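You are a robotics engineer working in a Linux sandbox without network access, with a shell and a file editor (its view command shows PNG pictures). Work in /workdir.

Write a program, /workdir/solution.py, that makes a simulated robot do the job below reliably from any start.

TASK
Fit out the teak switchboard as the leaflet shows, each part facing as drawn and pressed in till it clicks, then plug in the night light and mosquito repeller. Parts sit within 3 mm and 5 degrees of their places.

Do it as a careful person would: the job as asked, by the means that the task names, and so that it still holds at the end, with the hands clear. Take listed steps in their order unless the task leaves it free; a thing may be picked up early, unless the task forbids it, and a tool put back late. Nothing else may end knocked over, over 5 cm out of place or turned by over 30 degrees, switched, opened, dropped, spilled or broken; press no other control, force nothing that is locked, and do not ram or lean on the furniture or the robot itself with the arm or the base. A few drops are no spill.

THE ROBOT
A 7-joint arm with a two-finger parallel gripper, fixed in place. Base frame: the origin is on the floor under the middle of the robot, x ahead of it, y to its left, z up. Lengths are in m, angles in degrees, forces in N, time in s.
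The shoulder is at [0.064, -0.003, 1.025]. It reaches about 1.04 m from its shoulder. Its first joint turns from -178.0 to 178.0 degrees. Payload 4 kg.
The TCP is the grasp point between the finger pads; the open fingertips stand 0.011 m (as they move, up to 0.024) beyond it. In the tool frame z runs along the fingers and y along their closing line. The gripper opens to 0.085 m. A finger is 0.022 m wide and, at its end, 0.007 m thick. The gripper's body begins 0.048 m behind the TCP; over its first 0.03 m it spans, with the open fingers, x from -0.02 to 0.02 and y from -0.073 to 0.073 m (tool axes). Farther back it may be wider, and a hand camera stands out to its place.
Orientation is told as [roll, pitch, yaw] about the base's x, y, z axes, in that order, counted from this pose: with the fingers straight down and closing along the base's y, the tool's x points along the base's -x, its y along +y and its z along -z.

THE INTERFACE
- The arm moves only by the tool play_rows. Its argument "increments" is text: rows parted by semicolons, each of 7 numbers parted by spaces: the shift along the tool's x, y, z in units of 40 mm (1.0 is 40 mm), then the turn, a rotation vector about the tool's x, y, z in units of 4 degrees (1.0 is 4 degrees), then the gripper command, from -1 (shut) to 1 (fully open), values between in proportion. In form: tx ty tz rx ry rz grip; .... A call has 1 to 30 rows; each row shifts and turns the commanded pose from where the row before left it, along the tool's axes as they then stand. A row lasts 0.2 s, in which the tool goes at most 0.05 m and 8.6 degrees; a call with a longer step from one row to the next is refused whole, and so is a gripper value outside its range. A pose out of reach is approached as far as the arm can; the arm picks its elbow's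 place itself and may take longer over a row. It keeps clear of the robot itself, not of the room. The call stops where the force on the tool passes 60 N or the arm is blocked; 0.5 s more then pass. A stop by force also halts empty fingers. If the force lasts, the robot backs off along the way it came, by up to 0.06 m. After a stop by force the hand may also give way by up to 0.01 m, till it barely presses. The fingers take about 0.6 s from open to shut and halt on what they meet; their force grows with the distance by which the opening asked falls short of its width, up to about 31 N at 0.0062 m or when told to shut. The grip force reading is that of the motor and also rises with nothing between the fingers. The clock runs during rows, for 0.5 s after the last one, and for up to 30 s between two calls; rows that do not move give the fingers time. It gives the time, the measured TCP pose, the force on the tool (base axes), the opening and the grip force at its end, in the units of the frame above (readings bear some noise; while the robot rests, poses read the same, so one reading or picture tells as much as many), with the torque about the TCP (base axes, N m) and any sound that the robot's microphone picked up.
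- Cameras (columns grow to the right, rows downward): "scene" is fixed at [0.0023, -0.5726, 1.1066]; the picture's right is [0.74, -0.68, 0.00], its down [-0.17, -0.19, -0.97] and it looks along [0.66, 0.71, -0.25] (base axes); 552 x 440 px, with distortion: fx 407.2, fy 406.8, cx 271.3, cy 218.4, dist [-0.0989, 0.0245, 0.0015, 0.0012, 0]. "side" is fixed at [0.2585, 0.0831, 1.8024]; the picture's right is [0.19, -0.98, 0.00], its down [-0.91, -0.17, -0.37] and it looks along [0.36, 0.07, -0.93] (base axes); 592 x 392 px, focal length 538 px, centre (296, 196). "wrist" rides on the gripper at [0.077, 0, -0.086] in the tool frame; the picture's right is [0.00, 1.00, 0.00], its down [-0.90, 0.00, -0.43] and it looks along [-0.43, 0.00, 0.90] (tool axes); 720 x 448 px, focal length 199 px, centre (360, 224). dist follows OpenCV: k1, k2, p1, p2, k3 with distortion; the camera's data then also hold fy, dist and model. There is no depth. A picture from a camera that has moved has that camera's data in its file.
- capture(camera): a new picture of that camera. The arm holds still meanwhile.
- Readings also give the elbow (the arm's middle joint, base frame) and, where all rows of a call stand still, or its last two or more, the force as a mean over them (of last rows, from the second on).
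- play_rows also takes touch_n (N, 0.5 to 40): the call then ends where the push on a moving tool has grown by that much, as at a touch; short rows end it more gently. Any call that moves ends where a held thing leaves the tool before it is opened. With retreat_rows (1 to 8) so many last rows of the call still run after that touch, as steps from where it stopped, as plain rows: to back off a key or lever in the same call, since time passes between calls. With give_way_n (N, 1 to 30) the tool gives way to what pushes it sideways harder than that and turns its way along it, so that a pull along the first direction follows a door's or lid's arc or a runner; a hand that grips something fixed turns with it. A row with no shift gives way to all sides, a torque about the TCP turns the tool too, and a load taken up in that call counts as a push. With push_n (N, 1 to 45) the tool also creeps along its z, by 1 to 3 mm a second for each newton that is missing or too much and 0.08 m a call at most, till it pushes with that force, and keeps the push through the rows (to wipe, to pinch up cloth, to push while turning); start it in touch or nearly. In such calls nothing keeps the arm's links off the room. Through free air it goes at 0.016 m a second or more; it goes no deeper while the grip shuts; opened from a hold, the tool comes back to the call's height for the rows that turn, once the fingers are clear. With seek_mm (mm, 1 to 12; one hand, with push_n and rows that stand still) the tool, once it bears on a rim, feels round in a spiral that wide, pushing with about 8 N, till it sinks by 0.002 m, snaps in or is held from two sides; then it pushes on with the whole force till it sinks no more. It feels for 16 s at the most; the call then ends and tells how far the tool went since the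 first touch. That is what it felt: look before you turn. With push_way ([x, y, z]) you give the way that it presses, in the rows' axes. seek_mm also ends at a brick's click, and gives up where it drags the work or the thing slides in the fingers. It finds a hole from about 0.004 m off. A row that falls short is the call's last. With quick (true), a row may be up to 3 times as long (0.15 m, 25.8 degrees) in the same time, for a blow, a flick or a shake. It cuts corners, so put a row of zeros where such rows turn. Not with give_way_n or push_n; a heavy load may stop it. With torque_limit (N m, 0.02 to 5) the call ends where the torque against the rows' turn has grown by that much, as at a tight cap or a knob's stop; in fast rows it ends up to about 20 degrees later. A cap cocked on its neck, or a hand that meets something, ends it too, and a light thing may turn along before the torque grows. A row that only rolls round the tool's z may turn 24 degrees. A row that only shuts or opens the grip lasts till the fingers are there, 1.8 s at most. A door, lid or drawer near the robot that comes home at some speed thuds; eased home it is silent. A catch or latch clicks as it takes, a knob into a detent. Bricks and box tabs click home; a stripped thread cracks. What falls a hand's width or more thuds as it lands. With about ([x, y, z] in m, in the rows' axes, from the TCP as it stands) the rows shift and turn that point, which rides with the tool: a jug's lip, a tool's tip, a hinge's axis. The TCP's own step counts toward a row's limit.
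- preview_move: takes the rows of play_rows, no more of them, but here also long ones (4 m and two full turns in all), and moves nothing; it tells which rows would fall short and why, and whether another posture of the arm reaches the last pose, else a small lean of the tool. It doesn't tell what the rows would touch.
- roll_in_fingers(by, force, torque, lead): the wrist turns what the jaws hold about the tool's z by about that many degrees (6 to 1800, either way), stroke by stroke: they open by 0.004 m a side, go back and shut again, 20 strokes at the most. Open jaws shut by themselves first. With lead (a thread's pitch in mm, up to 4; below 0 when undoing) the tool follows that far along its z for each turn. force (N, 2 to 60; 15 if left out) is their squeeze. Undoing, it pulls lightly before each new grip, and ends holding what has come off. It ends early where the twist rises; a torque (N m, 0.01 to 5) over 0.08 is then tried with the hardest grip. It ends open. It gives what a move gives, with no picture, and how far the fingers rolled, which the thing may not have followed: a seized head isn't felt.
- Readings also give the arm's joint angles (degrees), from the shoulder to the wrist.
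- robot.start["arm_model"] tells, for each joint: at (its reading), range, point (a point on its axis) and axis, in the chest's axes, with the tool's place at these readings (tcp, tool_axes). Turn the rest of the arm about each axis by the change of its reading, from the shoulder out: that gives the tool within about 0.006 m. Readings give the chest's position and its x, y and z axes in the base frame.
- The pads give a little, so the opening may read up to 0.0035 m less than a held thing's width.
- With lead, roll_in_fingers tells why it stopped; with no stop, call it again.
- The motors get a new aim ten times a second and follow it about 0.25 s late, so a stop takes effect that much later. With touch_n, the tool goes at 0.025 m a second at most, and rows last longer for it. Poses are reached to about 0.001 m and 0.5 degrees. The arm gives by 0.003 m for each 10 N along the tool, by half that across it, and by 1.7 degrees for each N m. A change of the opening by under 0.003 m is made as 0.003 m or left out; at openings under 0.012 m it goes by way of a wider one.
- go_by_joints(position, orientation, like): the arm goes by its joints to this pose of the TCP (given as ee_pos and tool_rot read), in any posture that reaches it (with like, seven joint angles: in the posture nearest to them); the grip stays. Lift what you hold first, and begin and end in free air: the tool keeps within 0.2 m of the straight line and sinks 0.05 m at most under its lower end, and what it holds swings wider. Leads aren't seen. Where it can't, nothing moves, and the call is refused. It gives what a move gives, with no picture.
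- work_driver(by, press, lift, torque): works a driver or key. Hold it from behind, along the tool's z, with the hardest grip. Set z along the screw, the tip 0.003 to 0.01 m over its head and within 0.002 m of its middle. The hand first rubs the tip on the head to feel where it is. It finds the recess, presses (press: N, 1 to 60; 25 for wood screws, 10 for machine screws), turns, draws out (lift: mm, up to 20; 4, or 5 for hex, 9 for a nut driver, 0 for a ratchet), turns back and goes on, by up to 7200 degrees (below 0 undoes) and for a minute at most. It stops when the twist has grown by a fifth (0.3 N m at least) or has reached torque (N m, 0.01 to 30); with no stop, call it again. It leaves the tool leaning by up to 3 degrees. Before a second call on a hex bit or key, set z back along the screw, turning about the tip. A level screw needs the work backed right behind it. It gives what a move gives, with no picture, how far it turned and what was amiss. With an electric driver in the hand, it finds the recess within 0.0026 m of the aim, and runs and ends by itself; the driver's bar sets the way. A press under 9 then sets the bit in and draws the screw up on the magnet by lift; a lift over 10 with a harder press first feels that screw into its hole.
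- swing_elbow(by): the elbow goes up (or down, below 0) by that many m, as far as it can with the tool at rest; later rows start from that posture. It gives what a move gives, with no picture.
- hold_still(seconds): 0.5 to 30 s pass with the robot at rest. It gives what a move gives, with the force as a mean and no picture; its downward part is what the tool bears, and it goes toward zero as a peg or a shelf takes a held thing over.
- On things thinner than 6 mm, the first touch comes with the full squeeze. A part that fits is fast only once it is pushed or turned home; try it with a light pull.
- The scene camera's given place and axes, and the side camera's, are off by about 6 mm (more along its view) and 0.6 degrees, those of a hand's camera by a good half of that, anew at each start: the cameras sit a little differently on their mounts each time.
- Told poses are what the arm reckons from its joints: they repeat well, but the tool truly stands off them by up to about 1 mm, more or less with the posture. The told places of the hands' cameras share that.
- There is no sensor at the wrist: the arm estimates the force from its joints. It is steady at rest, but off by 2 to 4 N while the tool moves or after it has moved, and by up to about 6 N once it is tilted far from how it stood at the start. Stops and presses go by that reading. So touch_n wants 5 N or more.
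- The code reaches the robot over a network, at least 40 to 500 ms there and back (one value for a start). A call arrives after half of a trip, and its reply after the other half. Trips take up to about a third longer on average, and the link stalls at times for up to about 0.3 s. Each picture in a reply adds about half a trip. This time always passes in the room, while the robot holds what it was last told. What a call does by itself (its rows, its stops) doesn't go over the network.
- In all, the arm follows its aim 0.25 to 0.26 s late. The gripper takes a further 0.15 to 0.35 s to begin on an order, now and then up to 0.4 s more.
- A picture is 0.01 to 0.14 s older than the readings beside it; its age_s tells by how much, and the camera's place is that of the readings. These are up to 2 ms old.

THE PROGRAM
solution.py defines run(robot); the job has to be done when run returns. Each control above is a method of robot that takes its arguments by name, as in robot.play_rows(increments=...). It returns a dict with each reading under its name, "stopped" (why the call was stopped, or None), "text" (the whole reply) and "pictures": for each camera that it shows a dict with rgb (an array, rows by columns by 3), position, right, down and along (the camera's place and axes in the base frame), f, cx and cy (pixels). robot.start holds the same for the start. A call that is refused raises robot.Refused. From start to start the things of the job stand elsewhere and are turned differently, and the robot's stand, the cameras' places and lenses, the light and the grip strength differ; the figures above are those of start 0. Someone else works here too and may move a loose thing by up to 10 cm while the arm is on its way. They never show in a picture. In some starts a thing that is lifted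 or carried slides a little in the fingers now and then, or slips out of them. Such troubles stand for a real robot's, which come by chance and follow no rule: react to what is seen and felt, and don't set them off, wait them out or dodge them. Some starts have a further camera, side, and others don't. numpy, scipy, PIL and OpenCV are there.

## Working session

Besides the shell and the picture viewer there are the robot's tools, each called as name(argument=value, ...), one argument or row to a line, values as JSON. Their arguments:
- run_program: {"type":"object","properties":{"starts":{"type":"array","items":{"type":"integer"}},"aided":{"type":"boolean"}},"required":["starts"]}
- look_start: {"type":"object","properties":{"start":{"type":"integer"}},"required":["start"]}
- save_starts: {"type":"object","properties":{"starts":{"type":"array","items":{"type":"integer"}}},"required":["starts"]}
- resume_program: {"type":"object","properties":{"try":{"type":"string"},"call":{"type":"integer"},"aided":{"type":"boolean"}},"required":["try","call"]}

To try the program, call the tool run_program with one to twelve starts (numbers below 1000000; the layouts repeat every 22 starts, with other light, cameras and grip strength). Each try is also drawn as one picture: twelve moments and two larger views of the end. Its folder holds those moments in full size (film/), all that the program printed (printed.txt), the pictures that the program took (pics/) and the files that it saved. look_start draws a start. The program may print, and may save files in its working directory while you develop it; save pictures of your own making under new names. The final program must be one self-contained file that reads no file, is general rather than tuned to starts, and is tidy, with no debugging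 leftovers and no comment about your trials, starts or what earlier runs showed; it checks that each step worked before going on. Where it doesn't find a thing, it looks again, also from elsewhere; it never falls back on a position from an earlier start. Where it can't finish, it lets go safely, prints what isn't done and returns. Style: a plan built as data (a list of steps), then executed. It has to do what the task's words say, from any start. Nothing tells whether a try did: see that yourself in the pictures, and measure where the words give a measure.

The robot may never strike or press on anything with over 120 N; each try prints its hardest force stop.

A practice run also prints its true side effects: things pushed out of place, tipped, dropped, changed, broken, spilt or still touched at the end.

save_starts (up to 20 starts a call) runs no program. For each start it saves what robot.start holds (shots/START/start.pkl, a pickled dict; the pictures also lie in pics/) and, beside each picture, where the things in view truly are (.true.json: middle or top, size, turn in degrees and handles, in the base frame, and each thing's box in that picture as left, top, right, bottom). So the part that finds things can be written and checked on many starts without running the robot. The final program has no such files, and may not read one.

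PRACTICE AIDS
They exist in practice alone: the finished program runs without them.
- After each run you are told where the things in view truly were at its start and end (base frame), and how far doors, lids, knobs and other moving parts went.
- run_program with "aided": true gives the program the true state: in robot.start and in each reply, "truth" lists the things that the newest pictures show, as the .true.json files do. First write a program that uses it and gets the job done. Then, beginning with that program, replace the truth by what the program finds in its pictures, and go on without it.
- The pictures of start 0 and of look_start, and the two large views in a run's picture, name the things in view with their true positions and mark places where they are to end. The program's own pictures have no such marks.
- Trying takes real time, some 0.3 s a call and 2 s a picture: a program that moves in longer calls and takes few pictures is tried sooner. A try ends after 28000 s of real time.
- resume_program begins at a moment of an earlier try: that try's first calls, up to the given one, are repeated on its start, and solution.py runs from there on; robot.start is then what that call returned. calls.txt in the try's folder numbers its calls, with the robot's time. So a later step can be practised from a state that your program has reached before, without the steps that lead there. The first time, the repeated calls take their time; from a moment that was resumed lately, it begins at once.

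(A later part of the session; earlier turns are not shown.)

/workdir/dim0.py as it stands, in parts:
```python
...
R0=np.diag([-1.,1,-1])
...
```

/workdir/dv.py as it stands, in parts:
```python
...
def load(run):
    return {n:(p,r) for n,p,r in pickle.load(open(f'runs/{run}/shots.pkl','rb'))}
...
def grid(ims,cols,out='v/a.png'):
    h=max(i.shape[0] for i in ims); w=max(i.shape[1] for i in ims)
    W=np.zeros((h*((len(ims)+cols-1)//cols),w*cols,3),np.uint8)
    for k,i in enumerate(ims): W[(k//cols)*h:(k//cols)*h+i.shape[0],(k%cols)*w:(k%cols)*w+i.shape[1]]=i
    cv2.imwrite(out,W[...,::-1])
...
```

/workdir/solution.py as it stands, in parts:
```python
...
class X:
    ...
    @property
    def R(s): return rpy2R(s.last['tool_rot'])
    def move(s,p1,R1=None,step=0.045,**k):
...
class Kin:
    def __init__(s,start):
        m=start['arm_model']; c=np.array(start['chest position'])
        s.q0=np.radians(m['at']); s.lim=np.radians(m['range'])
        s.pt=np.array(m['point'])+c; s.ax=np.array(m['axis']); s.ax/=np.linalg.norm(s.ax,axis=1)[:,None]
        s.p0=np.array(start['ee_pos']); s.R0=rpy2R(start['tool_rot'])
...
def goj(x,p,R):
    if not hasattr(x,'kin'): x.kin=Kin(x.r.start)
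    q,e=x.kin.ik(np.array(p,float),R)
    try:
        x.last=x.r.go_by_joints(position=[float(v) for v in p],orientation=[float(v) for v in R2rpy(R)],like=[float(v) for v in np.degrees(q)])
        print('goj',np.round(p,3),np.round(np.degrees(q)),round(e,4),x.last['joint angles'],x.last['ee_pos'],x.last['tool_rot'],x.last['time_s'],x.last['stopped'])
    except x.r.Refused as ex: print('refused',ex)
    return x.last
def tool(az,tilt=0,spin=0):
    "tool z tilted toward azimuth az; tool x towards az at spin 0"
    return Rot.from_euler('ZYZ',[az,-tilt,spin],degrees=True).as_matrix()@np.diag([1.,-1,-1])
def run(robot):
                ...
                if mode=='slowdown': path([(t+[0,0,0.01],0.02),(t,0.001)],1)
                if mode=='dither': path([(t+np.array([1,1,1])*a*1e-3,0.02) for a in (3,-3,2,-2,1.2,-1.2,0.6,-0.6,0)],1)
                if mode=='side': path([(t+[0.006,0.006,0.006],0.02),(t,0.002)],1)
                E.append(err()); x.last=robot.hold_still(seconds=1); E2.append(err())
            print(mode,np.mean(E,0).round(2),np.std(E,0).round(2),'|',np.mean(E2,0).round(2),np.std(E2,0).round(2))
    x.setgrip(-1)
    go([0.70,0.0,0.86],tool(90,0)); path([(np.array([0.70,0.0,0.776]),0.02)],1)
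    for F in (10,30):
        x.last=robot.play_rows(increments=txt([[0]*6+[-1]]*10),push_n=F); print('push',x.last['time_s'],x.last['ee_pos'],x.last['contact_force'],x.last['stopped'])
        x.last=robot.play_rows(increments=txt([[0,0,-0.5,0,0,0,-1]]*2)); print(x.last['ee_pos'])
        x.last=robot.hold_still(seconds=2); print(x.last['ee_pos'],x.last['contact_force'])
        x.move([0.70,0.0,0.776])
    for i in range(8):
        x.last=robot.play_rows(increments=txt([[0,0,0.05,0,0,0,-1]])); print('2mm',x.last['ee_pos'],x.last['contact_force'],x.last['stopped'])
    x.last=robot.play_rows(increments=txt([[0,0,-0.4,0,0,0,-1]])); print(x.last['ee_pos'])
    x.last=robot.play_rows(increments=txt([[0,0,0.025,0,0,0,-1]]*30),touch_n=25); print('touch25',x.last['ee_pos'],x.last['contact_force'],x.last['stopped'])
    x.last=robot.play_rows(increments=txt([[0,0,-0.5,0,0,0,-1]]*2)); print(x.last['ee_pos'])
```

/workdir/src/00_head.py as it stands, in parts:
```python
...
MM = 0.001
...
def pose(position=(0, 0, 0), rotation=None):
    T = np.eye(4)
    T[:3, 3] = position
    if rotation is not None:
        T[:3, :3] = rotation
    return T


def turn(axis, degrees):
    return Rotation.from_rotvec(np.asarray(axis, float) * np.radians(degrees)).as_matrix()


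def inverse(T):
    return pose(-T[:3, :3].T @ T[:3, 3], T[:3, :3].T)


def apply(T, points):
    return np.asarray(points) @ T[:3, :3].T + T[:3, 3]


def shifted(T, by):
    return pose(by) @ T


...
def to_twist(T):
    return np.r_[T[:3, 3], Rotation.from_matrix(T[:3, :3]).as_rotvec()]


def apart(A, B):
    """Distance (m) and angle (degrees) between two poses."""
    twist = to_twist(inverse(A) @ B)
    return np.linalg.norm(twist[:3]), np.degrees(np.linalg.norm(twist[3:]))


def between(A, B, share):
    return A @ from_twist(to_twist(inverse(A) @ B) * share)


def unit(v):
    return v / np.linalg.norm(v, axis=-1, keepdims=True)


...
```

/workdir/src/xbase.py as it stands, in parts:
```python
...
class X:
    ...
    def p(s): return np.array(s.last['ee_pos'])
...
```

run_program(
  starts=[11],
)

```text
start 11: the program ran to its end; ended at 259 s after 144 calls; force stops 0; side effects: none; picture: runs/008_start11/film.png
truly, at the start (base frame, m): rocker module middle [0.501, 0.53, 0.758], turned -79.0 degrees; rocker module middle [0.581, 0.391, 0.758], turned -148.0 degrees; rocker module middle [0.477, -0.135, 0.767], turned -90.0 degrees; rocker module middle [0.412, 0.117, 0.754], turned -166.0 degrees; fuse module middle [0.726, 0.177, 0.758], turned -64.0 degrees; indicator module middle [0.477, 0.355, 0.766], turned -90.0 degrees; fan regulator module middle [0.486, 0.465, 0.77], turned -90.0 degrees; two-pin module middle [0.477, -0.075, 0.765], turned -90.0 degrees; three-pin module middle [0.549, -0.11, 0.765], turned 80.0 degrees; cover frame middle [0.487, 0.14, 0.761], turned -90.0 degrees; porcelain fuse carrier middle [0.625, 0.545, 0.758], turned 44.0 degrees; regulator cap middle [0.482, -0.26, 0.756], turned -177.0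 degrees; night light middle [0.659, -0.105, 0.782], turned -90.0 degrees; mosquito repeller middle [0.622, -0.337, 0.756], turned -91.0 degrees; teak switch case middle [0.617, 0.14, 0.769], turned -90.0 degrees; switchboard work board middle [0.597, 0.14, 0.749], turned -90.0 degrees
truly, at the end (base frame, m): rocker module middle [0.502, 0.53, 0.758], turned -79.0 degrees; rocker module middle [0.581, 0.391, 0.758], turned -148.0 degrees; rocker module middle [0.477, -0.135, 0.767], turned -90.0 degrees; rocker module middle [0.412, 0.117, 0.754], turned -166.0 degrees; fuse module middle [0.726, 0.177, 0.758], turned -64.0 degrees; indicator module middle [0.477, 0.355, 0.766], turned -90.0 degrees; fan regulator module middle [0.486, 0.465, 0.77], turned -90.0 degrees; two-pin module middle [0.477, -0.075, 0.765], turned -90.0 degrees; three-pin module middle [0.549, -0.11, 0.765], turned 80.0 degrees; cover frame middle [0.487, 0.14, 0.761], turned -90.0 degrees; porcelain fuse carrier middle [0.625, 0.545, 0.758], turned 44.0 degrees; regulator cap middle [0.482, -0.26, 0.756], turned -177.0 degrees; night light middle [0.659, -0.105, 0.782], turned -90.0 degrees; mosquito repeller middle [0.622, -0.337, 0.756], turned -91.0 degrees; teak switch case middle [0.617, 0.14, 0.769], turned -90.0 degrees; switchboard work board middle [0.597, 0.14, 0.749], turned -90.0 degrees
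] [0.19 0.21 0.36 0.04 0.04 0.  ] | [ 0.01  0.18 -0.06  0.03  0.    0.3 ] [0.19 0.21 0.34 0.05 0.   0.  ]
slowdown [ 0.07  0.25 -0.14  0.02  0.08  0.3 ] [0.22 0.12 0.13 0.04 0.04 0.  ] | [0.14 0.25 0.03 0.03 0.   0.3 ] [0.2  0.12 0.17 0.05 0.   0.  ]
dither [-0.09 -0.02  0.27  0.07  0.    0.3 ] [0.19 0.22 0.34 0.05 0.   0.  ] | [-0.1  -0.03  0.19  0.08  0.    0.3 ] [0.17 0.21 0.36 0.04 0.   0.  ]
side [-0.06  0.06  0.29  0.1   0.    0.3 ] [0.26 0.18 0.35 0.   0.   0.  ] | [-0.09  0.09  0.18  0.    0.    0.3 ] [0.26 0.2  0.29 0.   0.   0.  ]
goj [0.7 0.1 0.9] [22. 64. -0. 34. 28. 94. 67.] 0.0 [22.0, 63.6, 1.6, 34.3, 26.3, 93.3, 67.6] [0.6999, 0.1004, 0.9003] [0.2, -29.9, -90.3] 116.7 None
small [ 0.42 -0.09  0.29  0.1  -0.12 -0.13] [0.43 0.24 0.28 0.   0.04 0.02] | [ 0.37 -0.04  0.12  0.1  -0.1  -0.14] [0.44 0.28 0.35 0.   0.03 0.02]
down [ 0.04 -0.6  -0.14  0.    0.09 -0.07] [0.18 0.36 0.27 0.   0.   0.04] | [ 0.07 -0.62  0.01  0.    0.09 -0.05] [0.18 0.32 0.19 0.   0.   0.  ]
slowdown [ 0.23  0.24 -1.43  0.    0.09 -0.05] [0.24 0.75 0.83 0.   0.   0.  ] | [ 0.27  0.26 -1.46  0.    0.09 -0.05] [0.22 0.74 0.83 0.   0.   0.  ]
dither [-0.06  1.1  -2.44  0.    0.06 -0.1 ] [0.24 0.26 0.21 0.   0.04 0.04] | [-0.08  1.07 -2.56  0.    0.09 -0.05] [0.2  0.22 0.18 0.   0.   0.  ]
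side [ 0.27  0.38 -2.36  0.    0.01 -0.11] [0.23 0.57 0.37 0.   0.03 0.02] | [ 0.23  0.4  -2.61  0.    0.09 -0.05] [0.2  0.55 0.36 0.   0.   0.  ]
goj [0.7  0.   0.86] [-0. 54. -0. 54.  0. 71. 90.] 0.0 [-0.5, 54.4, -1.2, 54.2, 1.2, 71.3, 89.3] [0.7003, -0.0001, 0.8599] [0.1, -0.2, -90.2] 230.3 None
push 234.6 [0.7005, 0.0, 0.7706] [-5.6, 2.5, 9.7] None
[0.7001, -0.0002, 0.8039]
[0.7002, -0.0001, 0.8039] [-1.4, 0.3, -1.8]
push 241.5 [0.7, -0.0001, 0.7705] [-16.8, 1.0, 30.1] None
[0.6995, 0.0005, 0.7887]
[0.6996, 0.0005, 0.789] [-1.7, 1.0, 0.4]
2mm [0.7001, -0.0003, 0.7741] [-3.2, 1.8, -1.3] None
2mm [0.7002, -0.0003, 0.7719] [-2.0, 0.2, -0.2] None
2mm [0.7001, -0.0004, 0.7707] [-4.0, 0.8, 0.2] None
2mm [0.7, -0.0005, 0.7707] [-5.3, 0.6, 2.5] None
2mm [0.7, -0.0005, 0.7707] [-6.6, 0.5, 5.4] None
2mm [0.7, -0.0005, 0.7706] [-8.0, 0.6, 8.3] None
2mm [0.7, -0.0005, 0.7706] [-9.3, 0.5, 11.2] None
2mm [0.7, -0.0005, 0.7706] [-10.7, 0.5, 14.2] None
[0.6998, -0.0007, 0.7757]
touch25 [0.7001, -0.0004, 0.7704] [-2.4, 1.0, 1.6] stopped in row 21: the force on the tool changed by as much as was asked; the commanded pose now lies on the row's line, as far along as the tool got
[0.6998, -0.0003, 0.8108]
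```

```bash
cd /workdir; cat runs/008_start11/printed.txt | head -14 | cut -c1-250
```

```text
goj [0.62 0.1  0.9 ] [10. 42. -0. 72.  0. 66. 80.] 0.0 [9.4, 42.1, -1.1, 71.9, 0.8, 66.1, 79.7] [0.6199, 0.1003, 0.8998] [-0.1, 0.1, -89.7] 3.9 None
small [0.11 0.19 0.21 0.05 0.02 0.3 ] [0.34 0.27 0.24 0.05 0.04 0.  ] | [0.09 0.15 0.19 0.02 0.   0.3 ] [0.34 0.25 0.28 0.04 0.   0.  ]
down [-0.01  0.18 -0.15  0.02  0.08  0.3 ] [0.19 0.21 0.36 0.04 0.04 0.  ] | [ 0.01  0.18 -0.06  0.03  0.    0.3 ] [0.19 0.21 0.34 0.05 0.   0.  ]
slowdown [ 0.07  0.25 -0.14  0.02  0.08  0.3 ] [0.22 0.12 0.13 0.04 0.04 0.  ] | [0.14 0.25 0.03 0.03 0.   0.3 ] [0.2  0.12 0.17 0.05 0.   0.  ]
dither [-0.09 -0.02  0.27  0.07  0.    0.3 ] [0.19 0.22 0.34 0.05 0.   0.  ] | [-0.1  -0.03  0.19  0.08  0.    0.3 ] [0.17 0.21 0.36 0.04 0.   0.  ]
side [-0.06  0.06  0.29  0.1   0.    0.3 ] [0.26 0.18 0.35 0.   0.   0.  ] | [-0.09  0.09  0.18  0.    0.    0.3 ] [0.26 0.2  0.29 0.   0.   0.  ]
goj [0.7 0.1 0.9] [22. 64. -0. 34. 28. 94. 67.] 0.0 [22.0, 63.6, 1.6, 34.3, 26.3, 93.3, 67.6] [0.6999, 0.1004, 0.9003] [0.2, -29.9, -90.3] 116.7 None
small [ 0.42 -0.09  0.29  0.1  -0.12 -0.13] [0.43 0.24 0.28 0.   0.04 0.02] | [ 0.37 -0.04  0.12  0.1  -0.1  -0.14] [0.44 0.28 0.35 0.   0.03 0.02]
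down [ 0.04 -0.6  -0.14  0.    0.09 -0.07] [0.18 0.36 0.27 0.   0.   0.04] | [ 0.07 -0.62  0.01  0.    0.09 -0.05] [0.18 0.32 0.19 0.   0.   0.  ]
slowdown [ 0.23  0.24 -1.43  0.    0.09 -0.05] [0.24 0.75 0.83 0.   0.   0.  ] | [ 0.27  0.26 -1.46  0.    0.09 -0.05] [0.22 0.74 0.83 0.   0.   0.  ]
dither [-0.06  1.1  -2.44  0.    0.06 -0.1 ] [0.24 0.26 0.21 0.   0.04 0.04] | [-0.08  1.07 -2.56  0.    0.09 -0.05] [0.2  0.22 0.18 0.   0.   0.  ]
side [ 0.27  0.38 -2.36  0.    0.01 -0.11] [0.23 0.57 0.37 0.   0.03 0.02] | [ 0.23  0.4  -2.61  0.    0.09 -0.05] [0.2  0.55 0.36 0.   0.   0.  ]
goj [0.7  0.   0.86] [-0. 54. -0. 54.  0. 71. 90.] 0.0 [-0.5, 54.4, -1.2, 54.2, 1.2, 71.3, 89.3] [0.7003, -0.0001, 0.8599] [0.1, -0.2, -90.2] 230.3 None
push 234.6 [0.7005, 0.0, 0.7706] [-5.6, 2.5, 9.7] None
```

```bash
cd /workdir
cat > t2.py <<'E'
exec(open('dim0.py').read())
def tip(w): return -0.0327+np.sqrt(0.05715**2-(w/2-0.005)**2)
def hand(w):
    t=tip(w)*1e3; h=w/2*1e3; B=[]
    for s in(-1,1):
        B+=[(-11,11,s*h,s*(h+7.5),t-38,t),(-14,14,s*h,s*(h+18),t-52,t-36),(-20,20,0,s*(h+32),-72,t-48)]
    B+=[(-38,38,-43,43,-150,-72),(60,105,-25,25,-115,-75),(-58,-38,-18,18,-120,-85),(-46,46,-46,46,-300,-140)]
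    return [np.array(list(itertools.product(b[:2],b[2:4],b[4:])))*1e-3 for b in B]
def pj(p,P):
    d=P-p['position']; z=d@p['along']; x=d@p['right']/z; y=d@p['down']/z
    if 'dist' in p:
        k1,k2,p1,p2,k3=p['dist']; r=x*x+y*y; f=1+k1*r+k2*r*r; x,y=x*f+2*p1*x*y+p2*(r+2*x*x),y*f+p1*(r+2*y*y)+2*p2*x*y
    return np.c_[x*p['f']+p['cx'],y*p.get('fy',p['f'])+p['cy']]
def ov(p,T,w,half=0.17):
    c=pj(p,apply(T,[[0.02,0,-0.07]]))[0]; sc=300/(half*p['f']/((T[:3,3]-p['position'])@p['along']))*1.2
    M=np.array([[sc,0,300-sc*c[0]],[0,sc,300-sc*c[1]]]); im=cv2.warpAffine(p['rgb'],M,(600,600),flags=cv2.INTER_CUBIC); im=(255*(im/255)**0.6).astype('u1')
    for B in hand(w):
        q=pj(p,apply(T,B))@M[:,:2].T+M[:,2]; cv2.polylines(im,[cv2.convexHull(q.astype('i'))],True,(0,255,255),1)
    return im
ims=[]
S=dv.load('007_start11'); T=pose([0.5201,-0.1985,0.8999],turn(Z,-90.1)@R0)
ims.append(ov(S['s0.2'][0],T,0.0512))
for s,c in [(8,'scene'),(0,'scene'),(10,'scene'),(0,'side'),(5,'side')]:
    st=pickle.load(open(f'shots/{s}/start.pkl','rb')); ims.append(ov(st['pictures'][c],pose(st['ee_pos'],R0),0.085))
dv.grid(ims,3)
E
python3 t2.py
```

```text
(no output)
```

View /workdir/v/a.png

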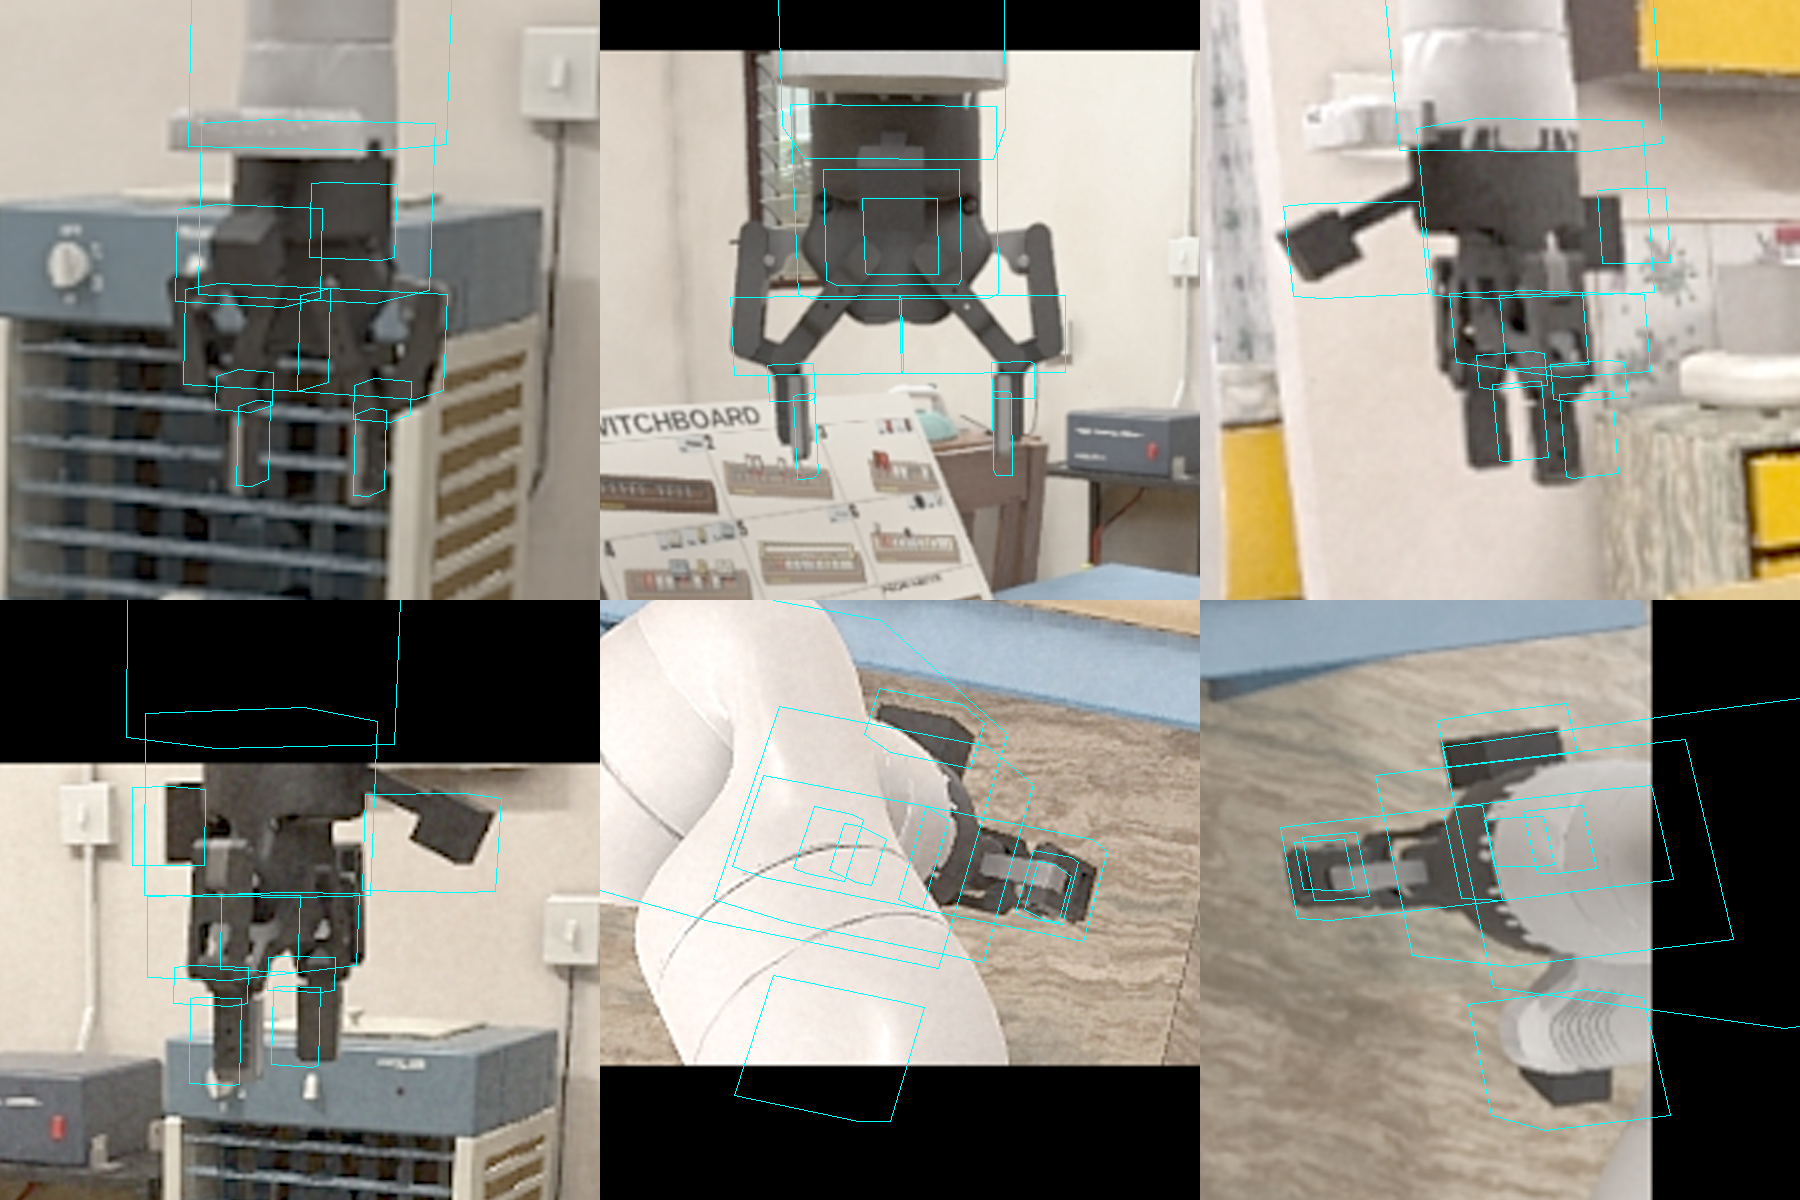

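```bash
cd /workdir; cat > src/40_arm.py <<'E'
# ---------------------------------------------------------------- arm

TOOL_ZERO = np.diag([-1.0, 1.0, -1.0])


def read_pose(reading):
    rotation = Rotation.from_euler("xyz", reading["tool_rot"], degrees=True).as_matrix()
    return pose(reading["ee_pos"], rotation @ TOOL_ZERO)


def aim(heading, lean=0.0):
    """Tool axes: fingers down, the camera on the side of the heading, the fingers leaning that way (degrees)."""
    return turn(Z, heading) @ turn(Y, -lean) @ np.diag([1.0, -1.0, -1.0])


def heading_of(direction):
    return np.degrees(np.arctan2(direction[1], direction[0]))


class Kinematics:
    """The arm's joints, from the model that the robot gives at the start."""

    def __init__(self, start):
        model = start["arm_model"]
        self.zero, self.limits = np.radians(model["at"]), np.radians(model["range"])
        self.points = np.array(model["point"]) + start["chest position"]
        self.axes = unit(np.array(model["axis"]))
        self.cross = np.array([np.cross(np.eye(3), axis) for axis in self.axes])
        self.tool = read_pose(start)
        self.shoulder = self.points[1]
        self.upper = np.linalg.norm(self.points[3] - self.points[1])
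        self.fore = np.linalg.norm(self.points[5] - self.points[3])
        self.hand = np.linalg.norm(self.tool[:3, 3] - self.points[5])

    def forward(self, joints):
        T, points, axes = np.eye(4), [], []
        for point, axis, K, angle in zip(self.points, self.axes, self.cross, joints - self.zero):
            points.append(apply(T, point))
            axes.append(T[:3, :3] @ axis)
            R = np.eye(3) + np.sin(angle) * K + (1 - np.cos(angle)) * K @ K
            T = T @ pose(point - R @ point, R)
        return T @ self.tool, np.array(points), np.array(axes)

    def solve(self, goal):
        """Joints with the elbow up that reach the goal with room to spare, or None."""
        wrist = goal[:3, 3] - self.hand * goal[:3, 2] - self.shoulder
        span = np.linalg.norm(wrist)
        if not 0.29 < span < self.upper + self.fore - 0.006:
            return None
        bend = np.arccos((span ** 2 - self.upper ** 2 - self.fore ** 2) / (2 * self.upper * self.fore))
        swing = np.arctan2(wrist[1], wrist[0])
        lift = np.arccos(wrist[2] / span) - np.arcsin(self.fore * np.sin(bend) / span)
        forearm = Rotation.from_euler("ZY", [swing, lift + bend]).as_matrix()
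        finger = forearm.T @ goal[:3, 2]
        roll, pitch = -np.arctan2(finger[1], finger[0]), np.arccos(finger[2])
        for side in sorted((0, 1), key=lambda s: abs(wrap(roll + s * np.pi))):
            joints = np.array([swing, lift, 0, bend, wrap(roll + side * np.pi), pitch * (1 - 2 * side), 0])
            reached, _, axes = self.forward(joints)
            joints[6] = axes[6] @ to_twist(pose(rotation=goal[:3, :3] @ reached[:3, :3].T))[3:]
            joints = self.polish(joints, goal)
            if joints is not None and np.all(abs(joints - self.limits.mean(1)) < np.ptp(self.limits, axis=1) / 2 - 0.09):
                return joints
        return None

    def polish(self, joints, goal):
        for _ in range(12):
            reached, points, axes = self.forward(joints)
            twist = Rotation.from_matrix(goal[:3, :3] @ reached[:3, :3].T).as_rotvec()
            error = np.r_[goal[:3, 3] - reached[:3, 3], 0.3 * twist]
            if np.linalg.norm(error) < 3e-4:
                return wrap(joints)
            J = np.vstack([np.cross(axes, reached[:3, 3] - points).T, 0.3 * axes.T]) * [1, 1, 0.3, 1, 1, 1, 1]
            joints = joints + J.T @ np.linalg.solve(J @ J.T + 1e-5 * np.eye(6), error) * [1, 1, 0.3, 1, 1, 1, 1]
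        return None


def wrap(angle):
    return (angle + np.pi) % (2 * np.pi) - np.pi


class Arm:
    """The robot's controls in terms of tool poses."""

    def __init__(self, robot):
        self.robot, self.kinematics, self.grip = robot, Kinematics(robot.start), 1.0
        self.take(robot.start)

    def take(self, reading):
        self.reading, self.tool = reading, read_pose(reading)
        self.joints, self.opening = np.radians(reading["joint angles"]), reading["opening"]
        self.force = np.array(reading["contact_force"])
        return reading

    def rows(self, start, goal, step):
        distance, angle = apart(start, goal)
        count = int(max(1, np.ceil(distance / step), np.ceil(angle / min(8.0, 1 + 500 * step))))
        poses = [between(start, goal, i / count) for i in range(count + 1)]
        return [to_twist(inverse(a) @ b) for a, b in zip(poses, poses[1:])]

    def play(self, rows, **options):
        """Play rows of shift and turn; tell whether they were stopped."""
        scale = np.repeat([1 / 0.04, np.degrees(1) / 4], 3)
        lines = [" ".join(f"{v:.5f}" for v in (*(row * scale), self.grip)) for row in rows]
        for first in range(0, len(lines), 30):
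            if self.take(self.robot.play_rows(increments="; ".join(lines[first:first + 30]), **options))["stopped"]:
                return True
        return False

    def glide(self, *goals, step=0.03, rest=1, **options):
        """Go along straight lines; tell whether something stopped the tool."""
        poses = [self.tool, *goals]
        rows = [row for a, b in zip(poses, poses[1:]) for row in self.rows(a, b, step)]
        return self.play(rows + [np.zeros(6)] * rest, **options)

    def settle(self, goal, lift=6 * MM):
        """Come to a pose exactly. The joints stick on tiny moves, so each try comes down from above."""
        for _ in range(3):
            self.glide(shifted(goal, Z * lift), goal, step=2 * MM, rest=2)
            off = goal[:3, 3] - self.tool[:3, 3]
            if np.linalg.norm(off[:2]) < 0.35 * MM and abs(off[2]) < MM and apart(goal, self.tool)[1] < 0.5:
                return

    def swing(self, goal, joints):
        angles = Rotation.from_matrix(goal[:3, :3] @ TOOL_ZERO).as_euler("xyz", degrees=True)
        try:
            self.take(self.robot.go_by_joints(position=goal[:3, 3].tolist(), orientation=angles.tolist(),
                                              like=np.degrees(joints).tolist()))
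        except self.robot.Refused:
            self.glide(goal)

    def open_to(self, opening):
        self.grip = float(np.clip(opening / 0.0425 - 1, -1, 1))
        self.play([np.zeros(6)])

    def rest(self, seconds=0.5):
        self.take(self.robot.hold_still(seconds=seconds))


E
cat > dev_collect.py <<'E'
import pickle
def run(robot):
    arm=Arm(robot); shots=[]
    def cap(n):
        r=robot.capture(camera='wrist'); shots.append((n,r['pictures']['wrist'],dict(truth=r['truth'],tool=arm.tool,opening=arm.opening)))
    def go(T,direct=False):
        q=arm.kinematics.solve(T)
        if q is None: print('no ik',T[:3,3]); return False
        if direct: arm.glide(T,rest=2)
        else: arm.swing(T,q); arm.rest()
        if apart(T,arm.tool)[0]>0.002: print('off',apart(T,arm.tool),np.degrees(q).round(),arm.reading['joint angles'],arm.reading['stopped'])
        return True
    go(pose([0.50,0.10,1.08],aim(11,12))); cap('top')
    fr=[t for t in robot.start['truth']+shots[0][2]['truth'] if t['name']=='cover frame'][0]
    B=pose(fr['centre'],turn(Z,fr['yaw']))@pose([0,0.13,0.03])
    def cam_at(x,y,z,h,l):
        R=aim(h,l); return B@pose(np.array([x,y,z])-R@[0.077,0,-0.086],R)
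    for i,(x,h,l) in enumerate([(0.0,90,22),(0.02,0,0),(0.06,0,-25),(-0.02,180,0),(-0.06,180,-25)]):
        go(cam_at(x,0,0.15 if l>=0 else 0.10,h,l)); cap(f'case{i}')
    k=0
    for y,xs in [(0.0,[-0.36,-0.18,0.18,0.36]),(-0.16,[0.36,0.18,0,-0.18,-0.36])]:
        for x in xs:
            for l in (12,22,32):
                if go(cam_at(x,y,0.18,90,l),k>0): cap(f'sv{k}'); k+=1; break
    pickle.dump(shots,open('shots.pkl','wb'))
E
cat src/00_head.py src/40_arm.py dev_collect.py > solution.py; python3 - <<'E'
exec(open('/workdir/solution.py').read())
import time
st=pickle.load(open('/workdir/shots/12/start.pkl','rb')); K=Kinematics(st); print(K.upper,K.fore,K.hand)
t=time.time()
for T in [pose([0.7,0.1,0.9],aim(90,-30)),pose([0.55,0.14,1.05],aim(0,0)),pose([0.72,0.12,0.79],aim(0,60)),pose([0.6,0.1,0.79],aim(90,60)),pose([0.6,0.1,0.79],aim(170,20))]:
    q=K.solve(T); print(None if q is None else np.degrees(q).round())
print(time.time()-t)
E
```

```text
0.4208395656304194 0.3144200216271222 0.3096002099482491
[22. 64.  0. 34. 28. 94. 67.]
[ 16.  28.   0.  69.  -0.  83. -16.]
[ 17.  57.   0. 113. -19. -50.   4.]
[-17.  65.  -0.  79. -59.  75. 145.]
[  7.  62.   0.  56.  -6.  82. 165.]
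0.0038442611694335938
```

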